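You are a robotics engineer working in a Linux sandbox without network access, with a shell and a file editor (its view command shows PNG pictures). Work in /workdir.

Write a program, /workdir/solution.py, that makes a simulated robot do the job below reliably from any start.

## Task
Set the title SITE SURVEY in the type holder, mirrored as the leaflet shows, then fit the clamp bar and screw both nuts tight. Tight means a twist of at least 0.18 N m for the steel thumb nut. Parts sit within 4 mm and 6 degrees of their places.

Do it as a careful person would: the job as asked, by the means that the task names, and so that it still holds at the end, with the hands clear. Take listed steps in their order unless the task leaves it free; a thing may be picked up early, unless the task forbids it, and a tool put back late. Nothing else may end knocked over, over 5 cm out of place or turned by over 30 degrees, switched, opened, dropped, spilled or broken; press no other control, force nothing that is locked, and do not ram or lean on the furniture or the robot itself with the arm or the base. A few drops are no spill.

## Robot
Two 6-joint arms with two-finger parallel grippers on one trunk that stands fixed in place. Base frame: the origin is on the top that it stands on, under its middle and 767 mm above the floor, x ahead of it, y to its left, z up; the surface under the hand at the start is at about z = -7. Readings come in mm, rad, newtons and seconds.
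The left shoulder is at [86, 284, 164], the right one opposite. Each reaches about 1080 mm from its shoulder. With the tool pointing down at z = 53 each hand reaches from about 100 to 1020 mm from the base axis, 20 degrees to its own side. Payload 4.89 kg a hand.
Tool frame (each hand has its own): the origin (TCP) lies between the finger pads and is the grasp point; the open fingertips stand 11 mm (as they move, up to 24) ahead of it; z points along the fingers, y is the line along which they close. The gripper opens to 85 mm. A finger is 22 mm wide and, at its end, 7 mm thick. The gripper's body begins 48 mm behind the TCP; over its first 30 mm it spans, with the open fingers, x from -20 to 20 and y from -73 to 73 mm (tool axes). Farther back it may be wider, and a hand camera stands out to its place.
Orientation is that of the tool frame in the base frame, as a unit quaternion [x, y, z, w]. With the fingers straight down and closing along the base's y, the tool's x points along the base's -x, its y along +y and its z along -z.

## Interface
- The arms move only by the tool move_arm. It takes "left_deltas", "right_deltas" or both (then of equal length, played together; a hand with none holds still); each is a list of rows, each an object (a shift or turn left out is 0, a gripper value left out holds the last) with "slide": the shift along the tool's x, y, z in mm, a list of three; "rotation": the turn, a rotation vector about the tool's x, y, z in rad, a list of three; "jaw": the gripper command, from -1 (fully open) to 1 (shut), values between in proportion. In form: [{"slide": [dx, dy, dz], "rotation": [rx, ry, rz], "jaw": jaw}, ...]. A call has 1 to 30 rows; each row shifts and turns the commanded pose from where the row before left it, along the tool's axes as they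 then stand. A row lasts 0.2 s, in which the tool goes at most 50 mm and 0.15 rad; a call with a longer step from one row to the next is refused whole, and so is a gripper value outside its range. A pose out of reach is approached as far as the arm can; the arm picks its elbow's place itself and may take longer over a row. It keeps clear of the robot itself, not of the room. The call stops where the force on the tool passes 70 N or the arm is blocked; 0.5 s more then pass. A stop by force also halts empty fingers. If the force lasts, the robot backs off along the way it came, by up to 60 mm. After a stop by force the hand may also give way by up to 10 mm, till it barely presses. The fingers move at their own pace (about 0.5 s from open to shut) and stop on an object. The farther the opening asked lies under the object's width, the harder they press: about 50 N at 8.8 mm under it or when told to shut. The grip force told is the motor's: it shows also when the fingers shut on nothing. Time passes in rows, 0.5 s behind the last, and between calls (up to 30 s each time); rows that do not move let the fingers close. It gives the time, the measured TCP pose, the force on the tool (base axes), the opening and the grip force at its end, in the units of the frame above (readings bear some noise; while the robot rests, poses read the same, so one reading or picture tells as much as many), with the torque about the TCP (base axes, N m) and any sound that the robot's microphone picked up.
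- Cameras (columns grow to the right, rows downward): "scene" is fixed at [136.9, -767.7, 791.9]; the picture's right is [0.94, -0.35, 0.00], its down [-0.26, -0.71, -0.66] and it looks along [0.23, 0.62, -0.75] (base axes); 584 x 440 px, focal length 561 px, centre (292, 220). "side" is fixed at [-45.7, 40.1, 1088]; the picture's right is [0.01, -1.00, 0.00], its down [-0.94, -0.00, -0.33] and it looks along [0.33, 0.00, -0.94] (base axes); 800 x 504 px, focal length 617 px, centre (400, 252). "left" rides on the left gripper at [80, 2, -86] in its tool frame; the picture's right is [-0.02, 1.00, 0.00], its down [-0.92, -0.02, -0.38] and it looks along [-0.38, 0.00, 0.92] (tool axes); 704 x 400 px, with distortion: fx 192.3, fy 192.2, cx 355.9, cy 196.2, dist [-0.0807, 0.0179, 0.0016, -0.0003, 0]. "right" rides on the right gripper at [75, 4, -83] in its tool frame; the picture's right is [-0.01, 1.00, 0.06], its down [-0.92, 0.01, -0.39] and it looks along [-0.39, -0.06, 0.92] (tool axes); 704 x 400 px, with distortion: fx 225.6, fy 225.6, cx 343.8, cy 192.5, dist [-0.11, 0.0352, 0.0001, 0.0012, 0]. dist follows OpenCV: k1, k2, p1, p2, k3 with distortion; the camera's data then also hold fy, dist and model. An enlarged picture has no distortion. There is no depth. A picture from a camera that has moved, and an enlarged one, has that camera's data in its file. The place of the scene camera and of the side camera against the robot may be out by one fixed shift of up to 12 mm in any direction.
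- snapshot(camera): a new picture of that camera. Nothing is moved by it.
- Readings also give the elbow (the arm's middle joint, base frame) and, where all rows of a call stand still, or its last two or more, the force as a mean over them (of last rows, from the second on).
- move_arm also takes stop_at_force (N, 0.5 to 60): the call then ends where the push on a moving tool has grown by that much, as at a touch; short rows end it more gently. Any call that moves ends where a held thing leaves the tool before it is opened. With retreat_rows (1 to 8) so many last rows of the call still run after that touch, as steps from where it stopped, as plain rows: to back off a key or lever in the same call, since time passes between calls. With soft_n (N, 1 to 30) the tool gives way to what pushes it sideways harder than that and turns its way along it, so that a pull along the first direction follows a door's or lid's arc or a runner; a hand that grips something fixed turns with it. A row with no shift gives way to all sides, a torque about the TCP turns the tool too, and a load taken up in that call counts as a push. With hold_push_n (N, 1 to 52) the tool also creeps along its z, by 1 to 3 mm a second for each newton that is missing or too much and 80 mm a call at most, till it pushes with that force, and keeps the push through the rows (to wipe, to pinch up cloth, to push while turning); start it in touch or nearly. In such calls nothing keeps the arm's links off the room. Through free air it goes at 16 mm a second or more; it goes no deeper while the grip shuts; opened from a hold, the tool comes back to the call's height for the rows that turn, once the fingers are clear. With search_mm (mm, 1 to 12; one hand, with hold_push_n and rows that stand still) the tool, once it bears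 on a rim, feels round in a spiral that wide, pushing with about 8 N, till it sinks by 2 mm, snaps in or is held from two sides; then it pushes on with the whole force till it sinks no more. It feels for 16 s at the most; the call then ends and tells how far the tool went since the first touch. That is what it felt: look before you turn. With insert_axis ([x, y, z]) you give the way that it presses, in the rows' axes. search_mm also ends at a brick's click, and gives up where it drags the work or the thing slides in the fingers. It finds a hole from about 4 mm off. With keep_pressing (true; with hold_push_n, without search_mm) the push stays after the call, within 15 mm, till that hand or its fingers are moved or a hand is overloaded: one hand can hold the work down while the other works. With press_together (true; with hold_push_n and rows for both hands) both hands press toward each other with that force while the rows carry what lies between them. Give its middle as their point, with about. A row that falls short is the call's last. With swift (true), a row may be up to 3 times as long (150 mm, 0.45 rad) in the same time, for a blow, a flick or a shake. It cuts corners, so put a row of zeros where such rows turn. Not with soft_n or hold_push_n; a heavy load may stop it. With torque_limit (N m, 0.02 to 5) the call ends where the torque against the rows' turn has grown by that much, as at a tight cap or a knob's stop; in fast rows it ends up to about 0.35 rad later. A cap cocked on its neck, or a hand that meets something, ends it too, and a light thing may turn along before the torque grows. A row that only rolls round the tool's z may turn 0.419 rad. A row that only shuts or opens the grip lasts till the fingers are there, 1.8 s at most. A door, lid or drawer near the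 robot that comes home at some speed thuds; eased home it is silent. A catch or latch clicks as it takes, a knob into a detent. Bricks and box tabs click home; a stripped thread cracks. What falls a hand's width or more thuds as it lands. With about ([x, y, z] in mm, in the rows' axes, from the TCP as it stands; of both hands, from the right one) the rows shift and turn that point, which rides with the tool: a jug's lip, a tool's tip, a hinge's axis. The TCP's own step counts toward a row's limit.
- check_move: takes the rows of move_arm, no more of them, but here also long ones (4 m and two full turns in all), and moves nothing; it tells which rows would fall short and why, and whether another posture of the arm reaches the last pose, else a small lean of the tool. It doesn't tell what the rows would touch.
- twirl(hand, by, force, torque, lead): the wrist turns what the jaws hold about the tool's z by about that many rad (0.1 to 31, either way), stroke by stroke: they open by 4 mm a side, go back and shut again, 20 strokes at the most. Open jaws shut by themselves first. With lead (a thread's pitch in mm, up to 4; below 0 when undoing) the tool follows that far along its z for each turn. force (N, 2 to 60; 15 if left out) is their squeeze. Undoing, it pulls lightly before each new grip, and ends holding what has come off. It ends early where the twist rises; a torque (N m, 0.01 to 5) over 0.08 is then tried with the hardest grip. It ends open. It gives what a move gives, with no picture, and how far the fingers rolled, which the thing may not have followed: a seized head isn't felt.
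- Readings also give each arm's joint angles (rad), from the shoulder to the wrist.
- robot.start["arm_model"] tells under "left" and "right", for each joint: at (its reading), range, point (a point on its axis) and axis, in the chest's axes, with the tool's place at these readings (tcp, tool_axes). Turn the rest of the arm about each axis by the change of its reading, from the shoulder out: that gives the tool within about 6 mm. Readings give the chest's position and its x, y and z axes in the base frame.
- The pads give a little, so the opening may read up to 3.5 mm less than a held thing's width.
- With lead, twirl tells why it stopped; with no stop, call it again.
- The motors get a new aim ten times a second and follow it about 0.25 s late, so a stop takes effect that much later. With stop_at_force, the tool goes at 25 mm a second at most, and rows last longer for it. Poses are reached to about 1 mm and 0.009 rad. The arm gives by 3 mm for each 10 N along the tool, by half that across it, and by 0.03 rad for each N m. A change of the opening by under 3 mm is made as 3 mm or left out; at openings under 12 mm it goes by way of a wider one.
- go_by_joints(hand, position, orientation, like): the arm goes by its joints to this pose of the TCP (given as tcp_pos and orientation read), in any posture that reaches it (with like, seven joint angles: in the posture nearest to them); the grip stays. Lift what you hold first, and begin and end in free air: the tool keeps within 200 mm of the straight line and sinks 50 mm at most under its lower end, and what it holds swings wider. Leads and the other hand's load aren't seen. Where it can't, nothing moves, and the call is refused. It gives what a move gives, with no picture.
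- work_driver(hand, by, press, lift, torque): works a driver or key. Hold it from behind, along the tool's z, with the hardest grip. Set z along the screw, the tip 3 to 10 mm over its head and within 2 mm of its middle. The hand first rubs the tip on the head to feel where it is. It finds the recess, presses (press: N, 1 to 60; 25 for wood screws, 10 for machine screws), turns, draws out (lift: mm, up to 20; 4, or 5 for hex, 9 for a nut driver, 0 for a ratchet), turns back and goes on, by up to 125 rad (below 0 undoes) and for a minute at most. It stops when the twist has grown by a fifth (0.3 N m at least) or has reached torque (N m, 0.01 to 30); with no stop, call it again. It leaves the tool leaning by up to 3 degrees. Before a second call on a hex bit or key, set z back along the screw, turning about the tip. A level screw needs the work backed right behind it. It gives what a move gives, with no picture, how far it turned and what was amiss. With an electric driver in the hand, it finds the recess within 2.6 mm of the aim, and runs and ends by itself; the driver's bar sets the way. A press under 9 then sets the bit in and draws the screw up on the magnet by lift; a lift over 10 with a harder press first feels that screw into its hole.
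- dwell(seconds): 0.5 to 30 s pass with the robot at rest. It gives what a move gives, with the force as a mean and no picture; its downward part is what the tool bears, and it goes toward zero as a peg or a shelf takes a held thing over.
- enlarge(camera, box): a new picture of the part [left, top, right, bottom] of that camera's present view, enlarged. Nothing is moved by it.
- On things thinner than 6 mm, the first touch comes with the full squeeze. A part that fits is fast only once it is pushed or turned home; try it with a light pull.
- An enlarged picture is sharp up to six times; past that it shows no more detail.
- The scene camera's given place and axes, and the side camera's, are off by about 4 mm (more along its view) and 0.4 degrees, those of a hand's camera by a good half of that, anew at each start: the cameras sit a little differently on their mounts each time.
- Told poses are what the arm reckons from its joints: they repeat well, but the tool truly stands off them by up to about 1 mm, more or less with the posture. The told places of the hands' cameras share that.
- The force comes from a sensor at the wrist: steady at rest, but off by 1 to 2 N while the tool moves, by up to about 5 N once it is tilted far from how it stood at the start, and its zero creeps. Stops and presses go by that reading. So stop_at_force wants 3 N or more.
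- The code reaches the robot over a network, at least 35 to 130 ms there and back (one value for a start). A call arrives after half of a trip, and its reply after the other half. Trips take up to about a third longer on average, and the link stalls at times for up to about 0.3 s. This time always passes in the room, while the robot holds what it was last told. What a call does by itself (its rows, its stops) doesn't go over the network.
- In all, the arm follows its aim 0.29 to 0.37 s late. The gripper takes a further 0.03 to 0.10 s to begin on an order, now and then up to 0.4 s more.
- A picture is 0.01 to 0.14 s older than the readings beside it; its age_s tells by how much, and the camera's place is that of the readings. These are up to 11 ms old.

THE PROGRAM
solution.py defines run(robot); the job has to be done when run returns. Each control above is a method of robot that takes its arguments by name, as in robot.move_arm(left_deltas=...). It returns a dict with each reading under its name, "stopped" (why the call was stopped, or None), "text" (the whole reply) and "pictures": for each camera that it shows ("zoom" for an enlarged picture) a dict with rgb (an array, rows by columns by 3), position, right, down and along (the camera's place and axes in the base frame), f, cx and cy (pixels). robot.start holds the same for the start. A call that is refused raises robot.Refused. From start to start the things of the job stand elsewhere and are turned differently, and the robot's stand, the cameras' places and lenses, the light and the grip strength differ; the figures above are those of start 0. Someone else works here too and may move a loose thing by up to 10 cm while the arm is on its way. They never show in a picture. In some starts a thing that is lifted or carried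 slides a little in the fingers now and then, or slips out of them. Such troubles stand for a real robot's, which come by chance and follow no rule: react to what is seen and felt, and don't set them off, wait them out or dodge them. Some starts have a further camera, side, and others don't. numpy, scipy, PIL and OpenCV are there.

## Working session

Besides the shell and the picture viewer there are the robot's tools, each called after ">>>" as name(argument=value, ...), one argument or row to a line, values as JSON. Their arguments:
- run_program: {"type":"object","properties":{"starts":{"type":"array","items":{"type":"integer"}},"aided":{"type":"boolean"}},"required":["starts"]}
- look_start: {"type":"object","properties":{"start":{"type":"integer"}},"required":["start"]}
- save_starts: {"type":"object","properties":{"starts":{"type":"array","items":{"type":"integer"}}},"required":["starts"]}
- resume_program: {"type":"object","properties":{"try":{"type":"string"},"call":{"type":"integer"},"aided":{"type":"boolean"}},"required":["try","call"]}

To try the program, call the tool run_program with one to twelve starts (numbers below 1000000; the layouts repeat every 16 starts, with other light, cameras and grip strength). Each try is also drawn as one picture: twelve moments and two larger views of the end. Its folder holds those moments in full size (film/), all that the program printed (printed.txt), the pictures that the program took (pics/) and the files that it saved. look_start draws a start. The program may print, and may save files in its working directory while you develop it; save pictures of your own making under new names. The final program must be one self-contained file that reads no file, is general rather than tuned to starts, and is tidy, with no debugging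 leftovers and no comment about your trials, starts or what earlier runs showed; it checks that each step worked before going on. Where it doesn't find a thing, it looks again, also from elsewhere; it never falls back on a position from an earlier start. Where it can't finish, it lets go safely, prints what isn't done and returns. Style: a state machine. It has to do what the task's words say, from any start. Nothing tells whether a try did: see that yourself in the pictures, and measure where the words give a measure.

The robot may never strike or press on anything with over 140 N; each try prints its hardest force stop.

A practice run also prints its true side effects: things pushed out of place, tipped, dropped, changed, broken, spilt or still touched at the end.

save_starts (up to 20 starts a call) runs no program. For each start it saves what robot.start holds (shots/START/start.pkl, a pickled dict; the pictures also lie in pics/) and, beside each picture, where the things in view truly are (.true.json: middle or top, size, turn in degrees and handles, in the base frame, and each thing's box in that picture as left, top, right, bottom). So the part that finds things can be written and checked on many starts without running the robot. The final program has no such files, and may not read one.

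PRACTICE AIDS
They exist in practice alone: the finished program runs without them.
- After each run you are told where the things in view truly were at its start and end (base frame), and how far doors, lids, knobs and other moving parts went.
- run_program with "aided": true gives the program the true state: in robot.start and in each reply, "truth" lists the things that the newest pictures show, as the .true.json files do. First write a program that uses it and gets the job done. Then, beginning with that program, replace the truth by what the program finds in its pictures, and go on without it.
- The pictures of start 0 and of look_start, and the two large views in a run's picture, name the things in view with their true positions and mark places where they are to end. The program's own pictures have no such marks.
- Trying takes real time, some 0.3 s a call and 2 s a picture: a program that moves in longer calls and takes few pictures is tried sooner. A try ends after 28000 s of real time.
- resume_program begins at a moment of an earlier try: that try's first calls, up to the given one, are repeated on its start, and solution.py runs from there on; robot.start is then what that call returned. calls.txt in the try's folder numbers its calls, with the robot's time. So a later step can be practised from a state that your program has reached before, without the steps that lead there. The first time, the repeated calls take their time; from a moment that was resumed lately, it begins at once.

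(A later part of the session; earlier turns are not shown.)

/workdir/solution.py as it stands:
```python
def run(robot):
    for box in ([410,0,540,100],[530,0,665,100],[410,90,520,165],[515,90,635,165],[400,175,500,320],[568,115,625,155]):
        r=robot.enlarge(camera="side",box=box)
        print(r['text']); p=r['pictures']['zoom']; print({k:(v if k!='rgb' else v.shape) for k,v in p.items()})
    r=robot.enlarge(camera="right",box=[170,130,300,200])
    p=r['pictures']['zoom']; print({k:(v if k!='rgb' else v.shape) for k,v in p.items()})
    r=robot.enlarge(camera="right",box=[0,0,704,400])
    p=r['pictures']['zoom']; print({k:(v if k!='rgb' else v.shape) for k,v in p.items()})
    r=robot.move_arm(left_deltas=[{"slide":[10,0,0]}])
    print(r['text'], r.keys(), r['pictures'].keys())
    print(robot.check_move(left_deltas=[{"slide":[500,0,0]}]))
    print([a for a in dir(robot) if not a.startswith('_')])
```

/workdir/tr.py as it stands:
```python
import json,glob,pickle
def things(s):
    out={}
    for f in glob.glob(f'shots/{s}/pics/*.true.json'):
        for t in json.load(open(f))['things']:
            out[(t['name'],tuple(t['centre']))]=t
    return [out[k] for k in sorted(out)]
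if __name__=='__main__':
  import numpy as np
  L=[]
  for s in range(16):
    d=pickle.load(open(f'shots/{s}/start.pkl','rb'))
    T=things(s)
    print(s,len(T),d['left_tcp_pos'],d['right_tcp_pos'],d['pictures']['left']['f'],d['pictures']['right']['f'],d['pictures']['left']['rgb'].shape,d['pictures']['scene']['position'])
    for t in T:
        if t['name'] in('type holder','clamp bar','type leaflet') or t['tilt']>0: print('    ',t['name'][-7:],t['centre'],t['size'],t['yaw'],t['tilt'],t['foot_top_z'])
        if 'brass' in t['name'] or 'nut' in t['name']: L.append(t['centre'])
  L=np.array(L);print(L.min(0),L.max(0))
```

>>> run_program(
  starts=[0],
)

```text
start 0: the program ran to its end; ended at 2 s after 10 calls; force stops 0; side effects: none; picture: runs/002_start0/film.png
truly, at the start (base frame, mm): type holder middle [351.0, -40.0, 7.0], turned 1.0 degrees; brass letter s middle [211.0, 250.0, 4.0], turned 68.0 degrees; brass letter i middle [301.0, -372.0, 10.0], turned 57.0 degrees; brass letter t middle [410.0, 184.0, 11.0], turned -3.0 degrees; brass letter e middle [227.0, 121.0, 4.0], turned 14.0 degrees; brass space middle [402.0, -296.0, 9.0], turned 56.0 degrees; brass letter s middle [414.0, 262.0, 11.0], turned 35.0 degrees; brass letter u middle [391.0, 289.0, 11.0], turned 8.0 degrees; brass letter r middle [364.0, -480.0, 4.0], turned -12.0 degrees; brass letter v middle [222.0, 313.0, 4.0], turned 40.0 degrees; brass letter e middle [187.0, -419.0, 10.0], turned -156.0 degrees; brass letter y middle [373.0, 75.0, 4.0], turned 2.0 degrees; clamp bar middle [218.0, -205.0, 6.0], turned -24.0 degrees; steel thumb nut middle [351.0, -326.0, 4.0], turned 63.0 degrees; steel thumb nut middle [210.0, -321.0, 4.0], turned 116.0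 degrees; type leaflet middle [628.0, -186.0, 120.0], turned -93.0 degrees
truly, at the end (base frame, mm): type holder middle [351.0, -40.0, 7.0], turned 1.0 degrees; brass letter s middle [211.0, 250.0, 4.0], turned 68.0 degrees; brass letter i middle [301.0, -372.0, 10.0], turned 57.0 degrees; brass letter t middle [410.0, 184.0, 11.0], turned -3.0 degrees; brass letter e middle [227.0, 121.0, 4.0], turned 14.0 degrees; brass space middle [402.0, -296.0, 9.0], turned 56.0 degrees; brass letter s middle [414.0, 262.0, 11.0], turned 35.0 degrees; brass letter u middle [391.0, 289.0, 11.0], turned 8.0 degrees; brass letter r middle [364.0, -480.0, 4.0], turned -12.0 degrees; brass letter v middle [222.0, 313.0, 4.0], turned 40.0 degrees; brass letter e middle [187.0, -419.0, 10.0], turned -156.0 degrees; brass letter y middle [373.0, 75.0, 4.0], turned 2.0 degrees; clamp bar middle [218.0, -205.0, 6.0], turned -24.0 degrees; steel thumb nut middle [351.0, -326.0, 4.0], turned 63.0 degrees; steel thumb nut middle [210.0, -321.0, 4.0], turned 116.0 degrees; type leaflet middle [628.0, -186.0, 120.0], turned -93.0 degrees
osition': array([ -45.7,   40.1, 1088. ]), 'right': array([ 0.005, -1.   ,  0.   ]), 'down': array([-0.9431, -0.0047, -0.3325]), 'along': array([ 0.3325,  0.0017, -0.9431]), 'f': 7770.6, 'cx': -2075.9, 'cy': 1726.2, 'age_s': 0.031, 'rgb': (504, 800, 3)}
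{'position': array([479.7, -77.7, 394.5]), 'right': array([ 0.0109,  0.9981, -0.0596]), 'down': array([0.9229, 0.0129, 0.3847]), 'along': array([ 0.3847, -0.0592, -0.9212]), 'f': 1116.6, 'cx': 921.8, 'cy': 344.1, 'age_s': 0.034, 'rgb': (397, 704, 3)}
{'position': array([479.7, -77.7, 394.6]), 'right': array([ 0.0109,  0.9981, -0.0596]), 'down': array([0.9229, 0.0129, 0.3847]), 'along': array([ 0.3848, -0.0592, -0.9211]), 'f': 208.0, 'cx': 347.8, 'cy': 190.2, 'age_s': 0.048, 'rgb': (397, 704, 3)}
time: 1.5
left_tcp_pos: [540.6, 377.9, 276.7]
left_orientation: [0.0, 1.0, 0.0, 0.001]
left_force: [-0.2, 0.0, 0.4]
left_ft_torque: [-0.01, -0.02, 0.01]
left_finger_gap: 85.1
left_grasp_force: 0.0
left_joint angles: [-0.194, -0.052, 0.0, 1.803, 1.751, 1.571, -0.194]
left_elbow: [39.2, 409.1, 588.1]
right_tcp_pos: [554.9, -81.5, 313.2]
right_orientation: [0.0, 1.0, 0.001, -0.001]
right_force: [-0.2, 0.0, -0.2]
right_ft_torque: [0.0, -0.03, -0.01]
right_finger_gap: 85.1
right_grasp_force: 0.0
right_joint angles: [0.374, 0.222, 0.0, 1.408, 1.63, 1.569, 0.374]
right_elbow: [144.0, -378.8, 579.1]
left joints allow a turn about the tool's z of: [2.793, -3.142]
chest position: [0.3, 0.0, 163.9]
chest axes: [[1.0, 0.0, 0.0], [0.0, 1.0, 0.0], [0.0, 0.0, 1.0]] dict_keys(['stopped', 'text', 'time', 'left_tcp_pos', 'left_orientation', 'left_force', 'left_ft_torque', 'left_finger_gap', 'left_grasp_force', 'left_joint angles', 'left_elbow', 'right_tcp_pos', 'right_orientation', 'right_force', 'right_ft_torque', 'right_finger_gap', 'right_grasp_force', 'right_joint angles', 'right_elbow', "left joints allow a turn about the tool's z of", 'chest position', 'chest axes', 'pictures']) dict_keys([])
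{'stopped': None, 'text': "left hand would fall short: row 1 (row 1: the arm would meet the robot's body; short by 181.0 mm and 0.0 rad; no clear posture reaches the last pose from here; it does with the tool turned by [0.367, 0.367, 0.0] rad about the base axes)", 'left hand would fall short': "row 1 (row 1: the arm would meet the robot's body; short by 181.0 mm and 0.0 rad; no clear posture reaches the last pose from here; it does with the tool turned by [0.367, 0.367, 0.0] rad about the base axes)", 'pictures': {}}
['Refused', 'start']
```

```bash
cd /workdir; ls runs/002_start0 runs/002_start0/pics; cat runs/002_start0/calls.txt; head -c 1500 runs/002_start0/printed.txt; sed -i "s/t\['tilt'\]/t.get('tilt',0)/g; s/t\['yaw'\]/t.get('yaw')/; s/t\['foot_top_z'\]/t.get('foot_top_z')/; s/range(16)/range(9,16)/" tr.py; python3 tr.py; python3 -c "
import cv2,glob,numpy as np
f=sorted(glob.glob('runs/002_start0/pics/*zoom*.png'));print(f)
ims=[cv2.resize(cv2.imread(i),(800,504)) for i in f[:6]]
cv2.imwrite('pics/a.png',np.vstack([np.hstack(ims[:2]),np.hstack(ims[2:4]),np.hstack(ims[4:6])]))"
```

```text
runs/002_start0:
calls.txt
film
film.png
pics
printed.txt
solution.py

runs/002_start0/pics:
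000_left.json
000_left.png
000_right.json
000_right.png
000_scene.json
000_scene.png
000_side.json
000_side.png
001_zoom.json
001_zoom.png
002_zoom.json
002_zoom.png
003_zoom.json
003_zoom.png
004_zoom.json
004_zoom.png
005_zoom.json
005_zoom.png
006_zoom.json
006_zoom.png
007_zoom.json
007_zoom.png
008_zoom.json
008_zoom.png
1 0.1 s enlarge
2 0.2 s enlarge
3 0.2 s enlarge
4 0.3 s enlarge
5 0.4 s enlarge
6 0.5 s enlarge
7 0.6 s enlarge
8 0.6 s enlarge
9 1.5 s move_arm
10 1.6 s check_move
5.04 times; it has an f, cx and cy of its own
{'position': array([ -45.7,   40.1, 1088. ]), 'right': array([ 0.005, -1.   ,  0.   ]), 'down': array([-0.9431, -0.0047, -0.3325]), 'along': array([ 0.3325,  0.0017, -0.9431]), 'f': 3108.2, 'cx': 22.0, 'cy': 1270.1, 'age_s': 0.03, 'rgb': (504, 800, 3)}
5.04 times; it has an f, cx and cy of its own
{'position': array([ -45.7,   40.1, 1088. ]), 'right': array([ 0.005, -1.   ,  0.   ]), 'down': array([-0.9431, -0.0047, -0.3325]), 'along': array([ 0.3325,  0.0017, -0.9431]), 'f': 3108.2, 'cx': -595.4, 'cy': 1270.1, 'age_s': 0.044, 'rgb': (504, 800, 3)}
6.72 times; it has an f, cx and cy of its own
{'position': array([ -45.7,   40.1, 1088. ]), 'right': array([ 0.005, -1.   ,  0.   ]), 'down': array([-0.9431, -0.0047, -0.3325]), 'along': array([ 0.3325,  0.0017, -0.9431]), 'f': 4144.3, 'cx': -36.8, 'cy': 1088.6, 'age_s': 0.024, 'rgb': (504, 800, 3)}
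6.67 times; it has an f, cx and cy of its own
{'position': array([ -45.7,   40.1, 1088. ]), 'right': array([ 0.005, -1.   ,  0.   ]), 'down': array([-0.9431, -0.0047, -0.3325]), 'along': array([ 0.3325,  0.0017, -0.9431]), 'f': 4111.4, 'cx': -766.7, 'cy': 1082.0, 'age_s': 0.037, 'rgb': (504, 800, 3)}
3.48 times; it has an f, cx and cy of its own
{'position': array([ -45.7,   40.1, 1088. ]), 'right': array([ 0.005, -1.   ,  0.   ]), 'down': array([-0.9431, -0.0047, -0.3325]), 'along': array([ 0.3325,  0.0017, -0.9431]), 'f': 2143.6, 'cx': 226.2, 'cy': 267.6, 'age_s': 0.041, 'rgb': (504, 800, 9 16 [315.3, 731.0, 271.9] [474.5, 18.7, 290.9] 235.8 225.4 (400, 704, 3) [717.9 617.1 963.6]
     amp bar [380.0, -317.0, 21.0] [253.0, 24.0, 20.0] 8.0 0 [11.0, 31.0]
      holder [333.0, 59.0, 12.0] [262.0, 65.0, 29.0] 33.0 0 [-2.0, 27.0]
10 16 [560.3, 422.3, 245.5] [559.6, -38.4, 340.0] 228.2 253.2 (400, 704, 3) [  24.5  -59.2 1085.9]
     etter r [507.0, -160.0, 11.0] [16.0, 21.0, 23.0] -91.0 21 [-3.0, 26.0]
     etter t [541.0, 279.0, 4.0] [15.0, 21.0, 23.0] 93.0 90 [-3.0, 12.0]
     amp bar [467.0, -327.0, 17.0] [244.0, 23.0, 19.0] 19.0 5 [-3.0, 36.0]
     pencil [697.0, 431.0, 73.0] [172.0, 8.0, 8.0] 5.0 58 [0.0, 147.0]
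      holder [451.0, 45.0, 11.0] [252.0, 63.0, 28.0] -61.0 0 [-3.0, 25.0]
11 16 [614.4, 317.5, 312.2] [530.1, -289.6, 289.1] 226.9 195.2 (400, 704, 3) [189.3 862.8 455.3]
     amp bar [289.0, -346.0, 6.0] [241.0, 22.0, 19.0] -136.0 3 [-9.0, 21.0]
      holder [395.0, 14.0, 5.0] [249.0, 62.0, 28.0] -27.0 0 [-9.0, 19.0]
12 16 [480.6, 289.3, 333.1] [547.8, -120.6, 249.2] 206.8 228.1 (400, 704, 3) [   6.3   93.8 1018.9]
     amp bar [214.0, -387.0, 11.0] [233.0, 22.0, 18.0] -106.0 4 [-2.0, 24.0]
      holder [351.0, 3.0, 12.0] [241.0, 60.0, 27.0] 161.0 0 [-2.0, 25.0]
     leaflet [655.0, -128.0, 140.0] [448.0, 206.0, 283.0] -83.0 0 [-2.0, 282.0]
13 16 [640.1, 379.8, 330.9] [555.1, -85.3, 303.2] 242.9 204.4 (400, 704, 3) [182.8 843.3 740.4]
     etter e [491.0, 218.0, 4.0] [14.0, 21.0, 23.0] 49.0 90 [-3.0, 10.0]
     amp bar [381.0, -387.0, 12.0] [247.0, 23.0, 19.0] -86.0 3 [-3.0, 27.0]
     pencil [633.0, 426.0, 76.0] [180.0, 8.0, 8.0] 32.0 69 [-1.0, 153.0]
      holder [383.0, 25.0, 11.0] [255.0, 64.0, 28.0] -119.0 0 [-3.0, 25.0]
14 16 [644.2, 292.0, 266.9] [541.7, -146.0, 336.0] 213.0 219.8 (400, 704, 3) [  70.6 -798.   737.9]
     etter r [297.0, -174.0, -2.0] [15.0, 20.0, 22.0] -49.0 90 [-10.0, 5.0]
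     amp bar [454.0, -413.0, 8.0] [230.0, 21.0, 18.0] 129.0 5 [-10.0, 26.0]
     pencil [589.0, 387.0, 62.0] [161.0, 7.0, 7.0] -20.0 69 [-7.0, 131.0]
      holder [304.0, -27.0, 4.0] [237.0, 59.0, 26.0] 111.0 0 [-10.0, 17.0]
15 16 [509.3, 235.2, 294.7] [598.9, -247.1, 281.5] 215.9 221.2 (400, 704, 3) [ 46.9 753.4 640.1]
     etter e [218.0, -208.0, 13.0] [14.0, 21.0, 23.0] 119.0 29 [-2.0, 28.0]
     amp bar [279.0, -346.0, 17.0] [245.0, 23.0, 19.0] -6.0 21 [4.0, 30.0]
      holder [400.0, 60.0, 12.0] [253.0, 63.0, 28.0] 157.0 0 [-2.0, 26.0]
     leaflet [657.0, -73.0, 142.0] [454.0, 208.0, 287.0] -97.0 0 [-2.0, 285.0]
[ 173. -440.   -4.] [552. 446.  16.]
['runs/002_start0/pics/001_zoom.png', 'runs/002_start0/pics/002_zoom.png', 'runs/002_start0/pics/003_zoom.png', 'runs/002_start0/pics/004_zoom.png', 'runs/002_start0/pics/005_zoom.png', 'runs/002_start0/pics/006_zoom.png', 'runs/002_start0/pics/007_zoom.png', 'runs/002_start0/pics/008_zoom.png']
```

View /workdir/pics/a.png

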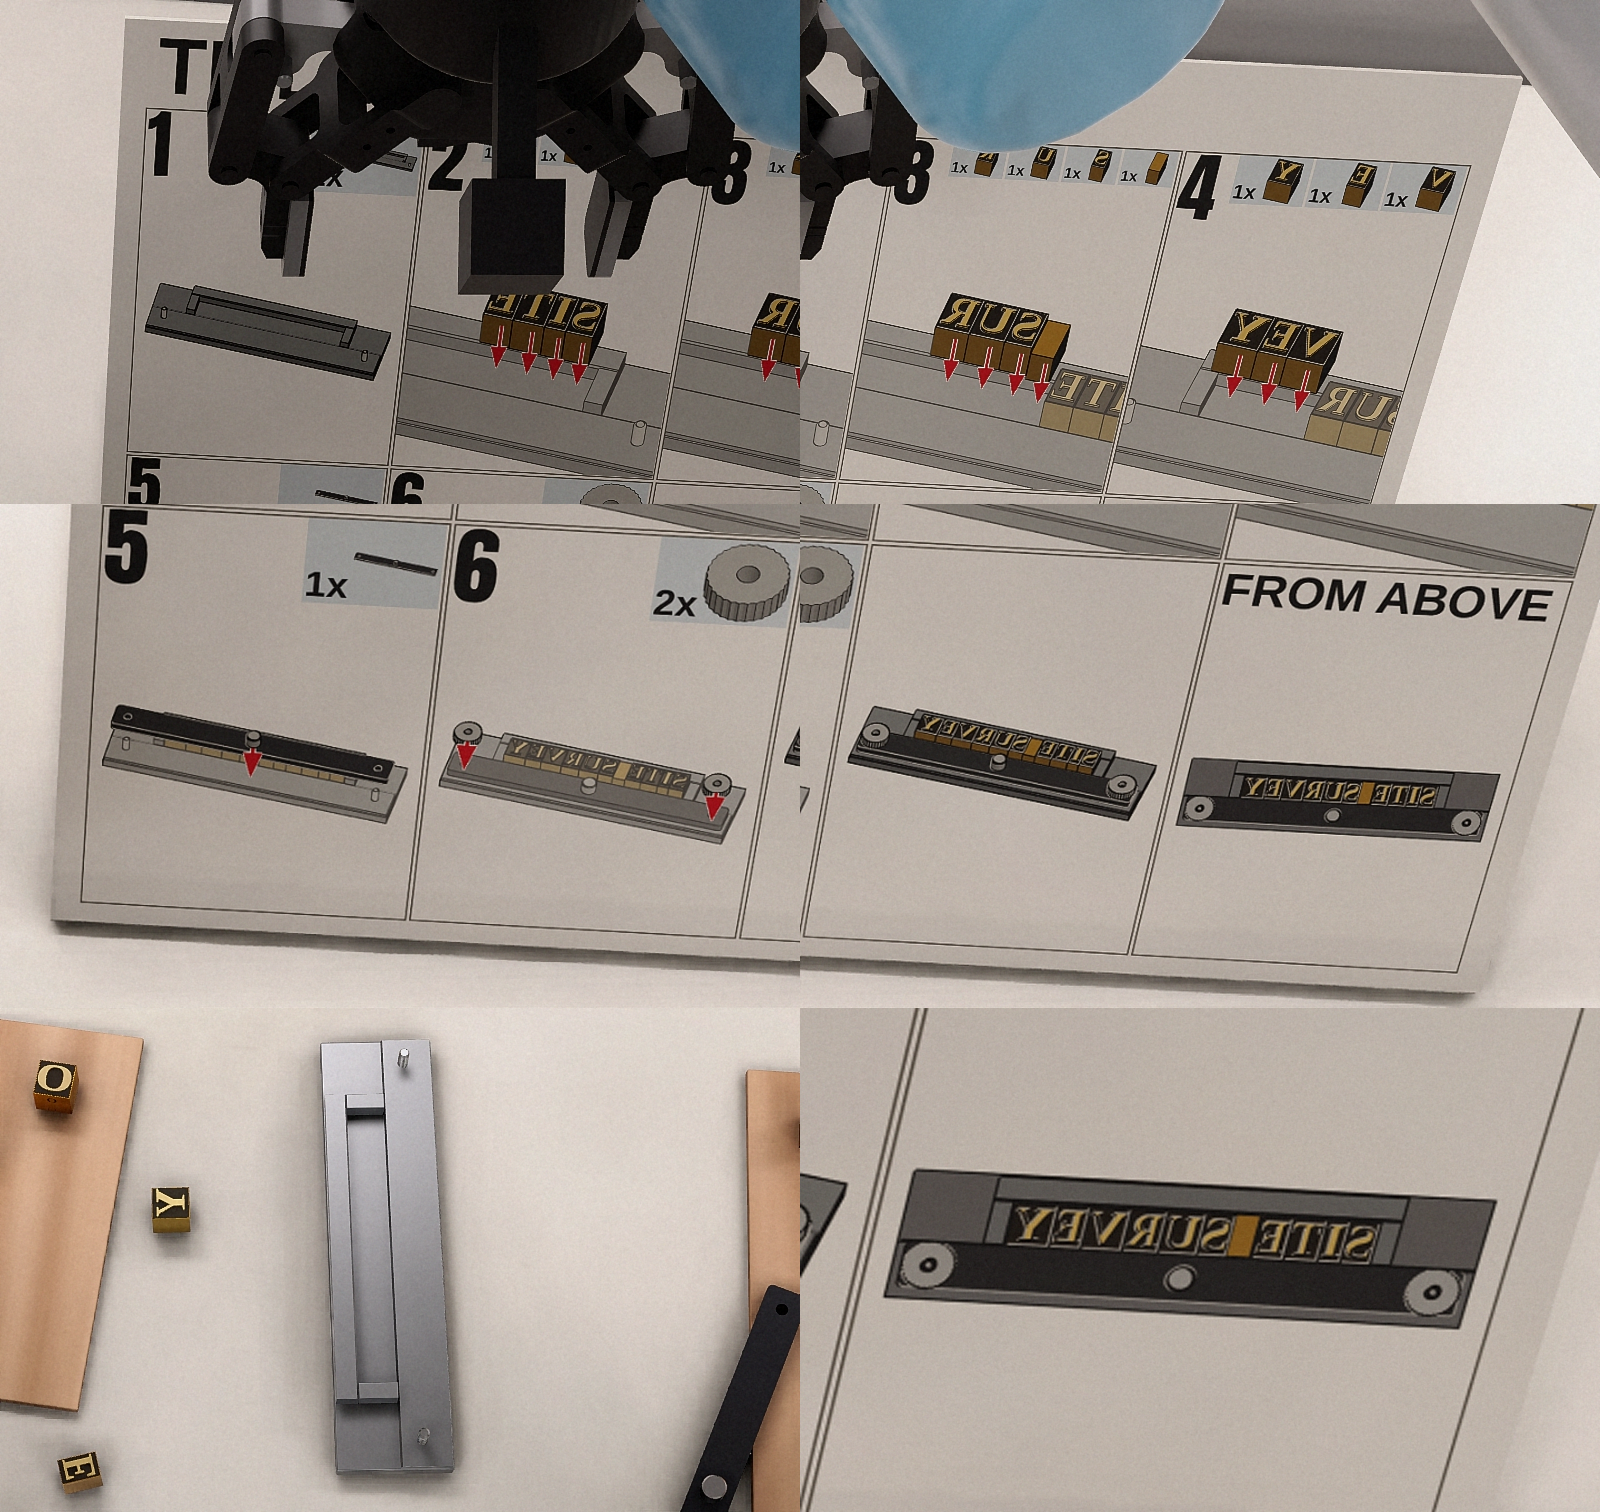

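View /workdir/runs/002_start0/film.png

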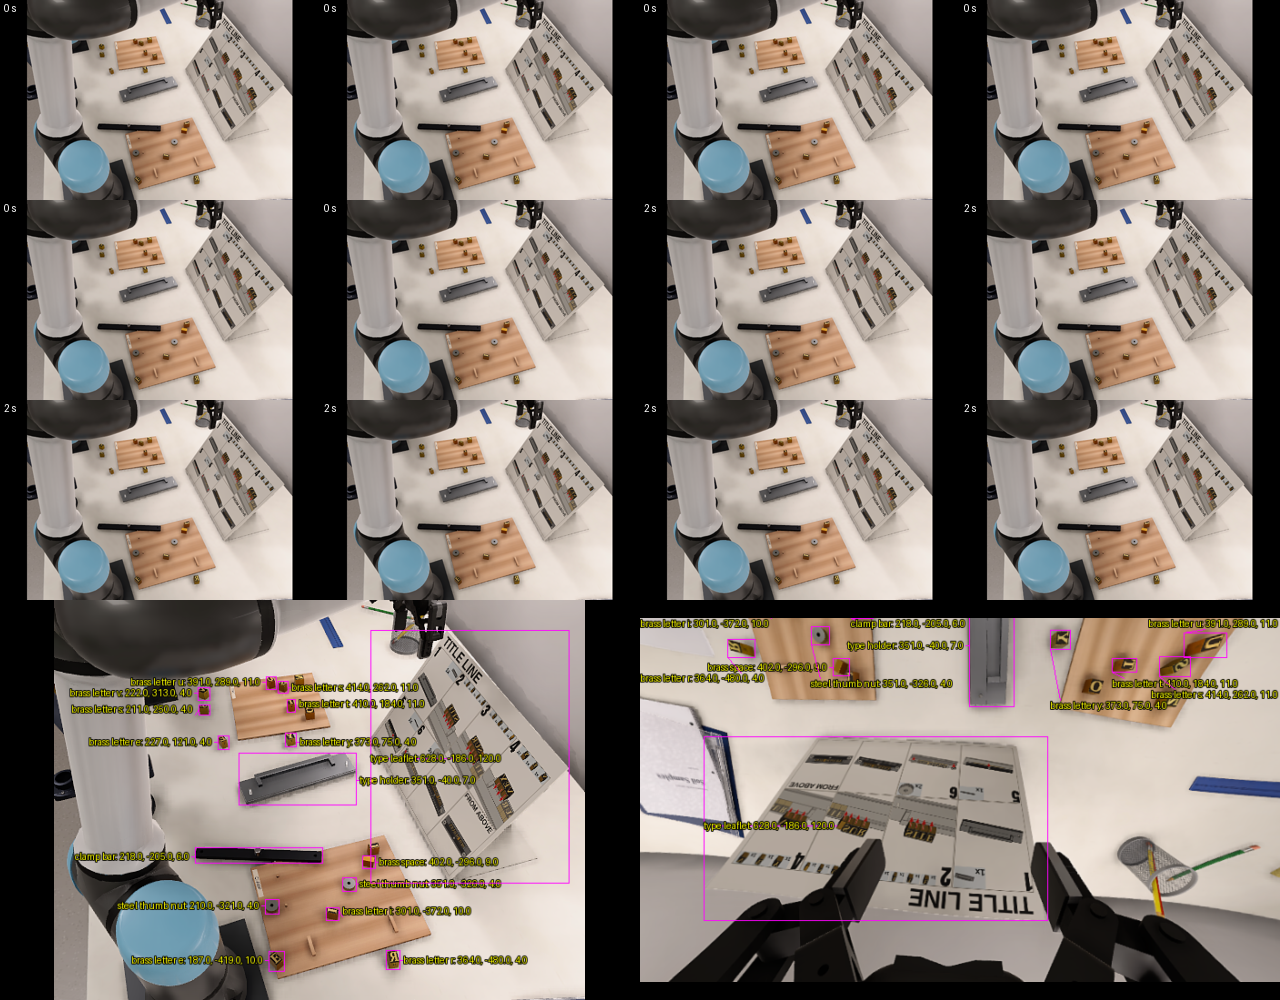

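```bash
cd /workdir; mkdir -p dev; cat > dev/base0.py <<'E'
import numpy as np, cv2, time, pickle, os
from scipy.spatial.transform import Rotation as Rot
np.set_printoptions(precision=2,suppress=True,linewidth=160)
DOWN=np.diag([-1.,1,-1])
def rz(a): return Rot.from_rotvec([0,0,a]).as_matrix()
def ry(a): return Rot.from_rotvec([0,a,0]).as_matrix()
def rx(a): return Rot.from_rotvec([a,0,0]).as_matrix()
rad=np.radians
class Arm:
    def __init__(s,robot,name,st):
        s.robot,s.name,s.st=robot,name,st
    @property
    def p(s): return np.array(s.st['r'][s.name+'_tcp_pos'],float)
    @property
    def R(s): return Rot.from_quat(s.st['r'][s.name+'_orientation']).as_matrix()
    def get(s,k): return s.st['r'][s.name+'_'+k]
    def call(s,rows,**kw):
        r=s.robot.move_arm(**{s.name+'_deltas':rows},**kw); s.st['r']=r
        if r['stopped']: print('STOP',r['stopped'])
        return r
    def go(s,p,R=None,jaw=None,step=40,**kw):
        p0,R0=s.p,s.R
        if R is None:R=R0
        p=np.array(p,float)
        rv=Rot.from_matrix(R0.T@R).as_rotvec()
        n=int(max(1,np.ceil(np.linalg.norm(p-p0)/step),np.ceil(np.linalg.norm(rv)/.14)))
        rows=[]
        for i in range(n):
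            Ri=R0@Rot.from_rotvec(rv*i/n).as_matrix()
            rows.append({'slide':(Ri.T@(p-p0)/n).tolist(),'rotation':(rv/n).tolist()})
        if jaw is not None: rows[0]['jaw']=jaw
        for i in range(0,n,30):
            r=s.call(rows[i:i+30],**kw)
            if r['stopped']:break
        return r
    def jaw(s,j): return s.call([{'jaw':j}])
    def zoom(s,pt,k):
        c=s.robot.start['pictures'][s.name]
        R0=Rot.from_quat(s.robot.start[s.name+'_orientation']).as_matrix();p0=np.array(s.robot.start[s.name+'_tcp_pos'])
        M=s.R@R0.T
        pos=s.p+M@(c['position']-p0)
        d=np.array(pt)-pos
        x,y,z=[d@(M@c[a]) for a in('right','down','along')]
        x/=z;y/=z;r2=x*x+y*y;g=1+c['dist'][0]*r2+c['dist'][1]*r2*r2
        u=c['cx']+c['f']*x*g;v=c['cy']+c['f']*y*g
        w,h=352/k,200/k
        u=np.clip(u,w,704-w);v=np.clip(v,h,400-h)
        r=s.robot.enlarge(camera=s.name,box=[int(u-w),int(v-h),int(u+w),int(v+h)])
        return r
def arms(robot):
    st={'r':robot.start}
    return Arm(robot,'left',st),Arm(robot,'right',st)
E
cat dev/base0.py > solution.py; cat >> solution.py <<'E'
def run(robot):
    L,R=arms(robot)
    print(os.getcwd(), os.listdir('.'))
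    print(robot.start['truth'] if isinstance(robot.start['truth'],dict) else robot.start['truth'][:2])
    t=time.time()
    H=np.array([351,-40,10.])
    def go(A,p,Rm,**kw):
        t=time.time();A.go(p,Rm,**kw);print('err',A.p-p,np.degrees(Rot.from_matrix(A.R@Rm.T).as_rotvec()),A.get('joint angles'),A.st['r']['time'],round(time.time()-t,1))
    go(R,[400,-60,200],DOWN)
    go(R,[351,20,110],rz(rad(90))@DOWN)
    t=time.time();robot.snapshot(camera='right');print(time.time()-t)
    t=time.time();R.zoom(H,2.2);print(time.time()-t)
    go(R,[280,-40,70],rz(rad(90))@DOWN)
    R.zoom([260,-40,10],3)
    go(R,[280,-110,60],rz(rad(90))@DOWN)
    R.zoom([270,-40,10],4)
    go(R,[200,-40,60],DOWN)
    R.zoom([250,-40,5],4)
    go(R,[400,-296,70],rz(rad(56))@DOWN)
    R.zoom([402,-296,9],4)
    go(R,[370,-326,60],DOWN)
    R.zoom([351,-326,5],5)
    go(R,[301,-372,60],rz(rad(57+90))@DOWN)
    R.zoom([301,-372,10],5)
    go(R,[301,-372,60],rz(rad(20))@DOWN)
    go(R,[301,-372,60],rz(rad(57-90))@DOWN)
    R.zoom([301,-372,10],5)
    go(R,[240,-170,100],rz(rad(66))@DOWN)
    R.zoom([218,-205,6],2)
    go(R,[351,-150,100],DOWN,jaw=0.5)
    R.jaw(0.5);print(R.get('finger_gap'))
    robot.snapshot(camera='right')
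    robot.enlarge(camera='scene',box=[180,50,400,230])
    for i in range(4):
        R.call([{'slide':[0.3,0,0]}]);print(R.p,R.get('orientation'))
    for i in range(3):
        R.call([{}]);print(R.p,R.get('orientation'))
    for i in range(3):
        R.call([{'slide':[0,30,0]}]);print(R.p,R.get('orientation'))
        R.call([{'slide':[0,-30,0]}]);print(R.p,R.get('orientation'))
E
```

```text
(no output)
```

>>> run_program(
  starts=[0],
  aided=true,
)

```text
start 0: the program ran to its end; ended at 45 s after 38 calls; force stops 0; side effects: none; picture: runs/003_start0/film.png
truly, at the start (base frame, mm): type holder middle [351.0, -40.0, 7.0], turned 1.0 degrees; brass letter s middle [211.0, 250.0, 4.0], turned 68.0 degrees; brass letter i middle [301.0, -372.0, 10.0], turned 57.0 degrees; brass letter t middle [410.0, 184.0, 11.0], turned -3.0 degrees; brass letter e middle [227.0, 121.0, 4.0], turned 14.0 degrees; brass space middle [402.0, -296.0, 9.0], turned 56.0 degrees; brass letter s middle [414.0, 262.0, 11.0], turned 35.0 degrees; brass letter u middle [391.0, 289.0, 11.0], turned 8.0 degrees; brass letter r middle [364.0, -480.0, 4.0], turned -12.0 degrees; brass letter v middle [222.0, 313.0, 4.0], turned 40.0 degrees; brass letter e middle [187.0, -419.0, 10.0], turned -156.0 degrees; brass letter y middle [373.0, 75.0, 4.0], turned 2.0 degrees; clamp bar middle [218.0, -205.0, 6.0], turned -24.0 degrees; steel thumb nut middle [351.0, -326.0, 4.0], turned 63.0 degrees; steel thumb nut middle [210.0, -321.0, 4.0], turned 116.0 degrees; type leaflet middle [628.0, -186.0, 120.0], turned -93.0 degrees
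truly, at the end (base frame, mm): type holder middle [351.0, -40.0, 7.0], turned 1.0 degrees; brass letter s middle [211.0, 250.0, 4.0], turned 68.0 degrees; brass letter i middle [301.0, -372.0, 10.0], turned 57.0 degrees; brass letter t middle [410.0, 184.0, 11.0], turned -3.0 degrees; brass letter e middle [227.0, 121.0, 4.0], turned 14.0 degrees; brass space middle [402.0, -296.0, 9.0], turned 56.0 degrees; brass letter s middle [414.0, 262.0, 11.0], turned 35.0 degrees; brass letter u middle [391.0, 289.0, 11.0], turned 8.0 degrees; brass letter r middle [364.0, -480.0, 4.0], turned -12.0 degrees; brass letter v middle [222.0, 313.0, 4.0], turned 40.0 degrees; brass letter e middle [187.0, -419.0, 10.0], turned -156.0 degrees; brass letter y middle [373.0, 75.0, 4.0], turned 2.0 degrees; clamp bar middle [218.0, -205.0, 6.0], turned -24.0 degrees; steel thumb nut middle [351.0, -326.0, 4.0], turned 63.0 degrees; steel thumb nut middle [210.0, -321.0, 4.0], turned 116.0 degrees; brass letter l middle [422.0, -275.0, 11.0], turned -97.0 degrees
/workdir/runs/003_start0 ['.link', 'solution.py', 'printed.txt', 'pics']
[{'name': 'type holder', 'centre': [351.0, -40.0, 7.0], 'size': [246.0, 61.0, 27.0], 'yaw': 1.0, 'tilt': 0, 'foot_top_z': [-7.0, 21.0]}, {'name': 'brass letter s', 'centre': [211.0, 250.0, 4.0], 'size': [12.0, 20.0, 22.0], 'yaw': 68.0, 'tilt': 0, 'foot_top_z': [-7.0, 16.0]}]
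err [-0.2  0.   0.5] [ 0.   -0.11  0.  ] [0.541, 0.03, 0.0, 1.923, 1.955, 1.571, 0.541] 1.7 1.1
err [-0.4  0.4  0.4] [0.16 0.32 0.16] [0.728, 0.215, 0.0, 1.972, 2.183, 1.566, -0.845] 4.8 1.9
0.7180461883544922
0.5886867046356201
err [-0.1  0.2 -0.2] [-0.   -0.16  0.  ] [0.738, 0.093, 0.0, 2.26, 2.354, 1.574, -0.833] 6.2 0.8
err [ 0.2 -0.4  0.8] [ 0.08 -0.08  0.  ] [0.592, -0.031, 0.0, 2.421, 2.393, 1.571, -0.979] 7.4 0.7
err [-0.1  0.4 -0.6] [-0.34  0.   -0.23] [0.883, 0.04, 0.0, 2.353, 2.388, 1.574, 0.887] 10.6 1.9
err [ 0.6 -0.4 -1.2] [ 0.35  0.32 -0.05] [-0.035, -0.098, 0.0, 2.449, 2.346, 1.564, -1.011] 13.2 1.6
err [-0.4 -0.1 -0.3] [-0.23 -0.34  0.23] [-0.131, -0.19, 0.0, 2.557, 2.372, 1.573, -0.134] 15.3 1.4
err [ 0.3  0.5 -0.8] [ 0.25  0.04 -0.35] [-0.382, -0.515, 0.0, 2.719, 2.203, 1.567, -2.943] 19.9 2.9
err [0.2 0.5 1.2] [-0.13  0.09  0.15] [-0.375, -0.518, 0.0, 2.717, 2.199, 1.573, -0.728] 23.9 2.4
err [ 0.   0.1 -0.2] [-0.08  0.14  0.12] [-0.375, -0.513, 0.0, 2.717, 2.203, 1.574, 0.199] 25.9 1.3
err [-0.2  0.3 -0.4] [ 0.12 -0.19  0.01] [0.497, -0.353, 0.0, 2.524, 2.176, 1.571, -0.654] 29.4 2.2
err [ 0.8 -0.5 -0.3] [-0.23  0.34 -0.11] [0.401, -0.07, 0.0, 2.318, 2.239, 1.571, 0.403] 32.0 1.5
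21.2
[ 351.8 -150.3   99.9] [-0.001, 1.0, -0.002, -0.003]
[ 351.  -149.9   99.8] [-0.001, 1.0, -0.002, -0.003]
[ 351.  -149.9   99.8] [-0.001, 1.0, -0.002, -0.004]
[ 350.7 -151.    99.9] [-0.001, 1.0, -0.002, -0.003]
[ 350.6 -151.    99.8] [-0.001, 1.0, -0.002, -0.003]
[ 350.6 -151.    99.8] [-0.001, 1.0, -0.002, -0.003]
[ 350.6 -151.    99.8] [-0.001, 1.0, -0.002, -0.003]
[ 349.7 -120.2   99.9] [-0.001, 1.0, -0.001, -0.002]
[ 350.3 -150.5   99.7] [0.0, 1.0, 0.002, -0.001]
[ 350.1 -120.8   99.6] [0.0, 1.0, -0.001, -0.002]
[ 349.9 -150.8   99.9] [-0.001, 1.0, 0.002, -0.001]
[ 350.2 -120.6   99.8] [0.0, 1.0, -0.001, -0.002]
[ 350.  -150.6   99.6] [0.0, 1.0, 0.002, -0.001]
```

```bash
cd /workdir; cat > dev/mont.py <<'E'
import cv2,sys,numpy as np
# mont.py out cols width files...
out,cols,w=sys.argv[1],int(sys.argv[2]),int(sys.argv[3])
ims=[]
for f in sys.argv[4:]:
    im=cv2.imread(f)
    im=cv2.resize(im,(w,int(im.shape[0]*w/im.shape[1])),interpolation=cv2.INTER_AREA)
    cv2.putText(im,f.split('/')[-1][:-4],(3,14),0,.45,(0,0,255),1)
    ims.append(im)
h=max(i.shape[0] for i in ims)
ims=[np.pad(i,((0,h-i.shape[0]),(0,0),(0,0))) for i in ims]
while len(ims)%cols: ims.append(ims[0]*0)
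cv2.imwrite(out,np.vstack([np.hstack(ims[i:i+cols]) for i in range(0,len(ims),cols)]))
E
ls runs/003_start0/pics/*.png; python3 dev/mont.py pics/a.png 2 704 $(ls runs/003_start0/pics/*.png | sed -n 5,10p); python3 dev/mont.py pics/b.png 2 704 $(ls runs/003_start0/pics/*.png | sed -n 11,16p)
```

```text
runs/003_start0/pics/000_left.png
runs/003_start0/pics/000_right.png
runs/003_start0/pics/000_scene.png
runs/003_start0/pics/000_side.png
runs/003_start0/pics/003_right.png
runs/003_start0/pics/004_zoom.png
runs/003_start0/pics/007_zoom.png
runs/003_start0/pics/009_zoom.png
runs/003_start0/pics/011_zoom.png
runs/003_start0/pics/014_zoom.png
runs/003_start0/pics/016_zoom.png
runs/003_start0/pics/019_zoom.png
runs/003_start0/pics/023_zoom.png
runs/003_start0/pics/025_zoom.png
runs/003_start0/pics/029_right.png
runs/003_start0/pics/030_zoom.png
```

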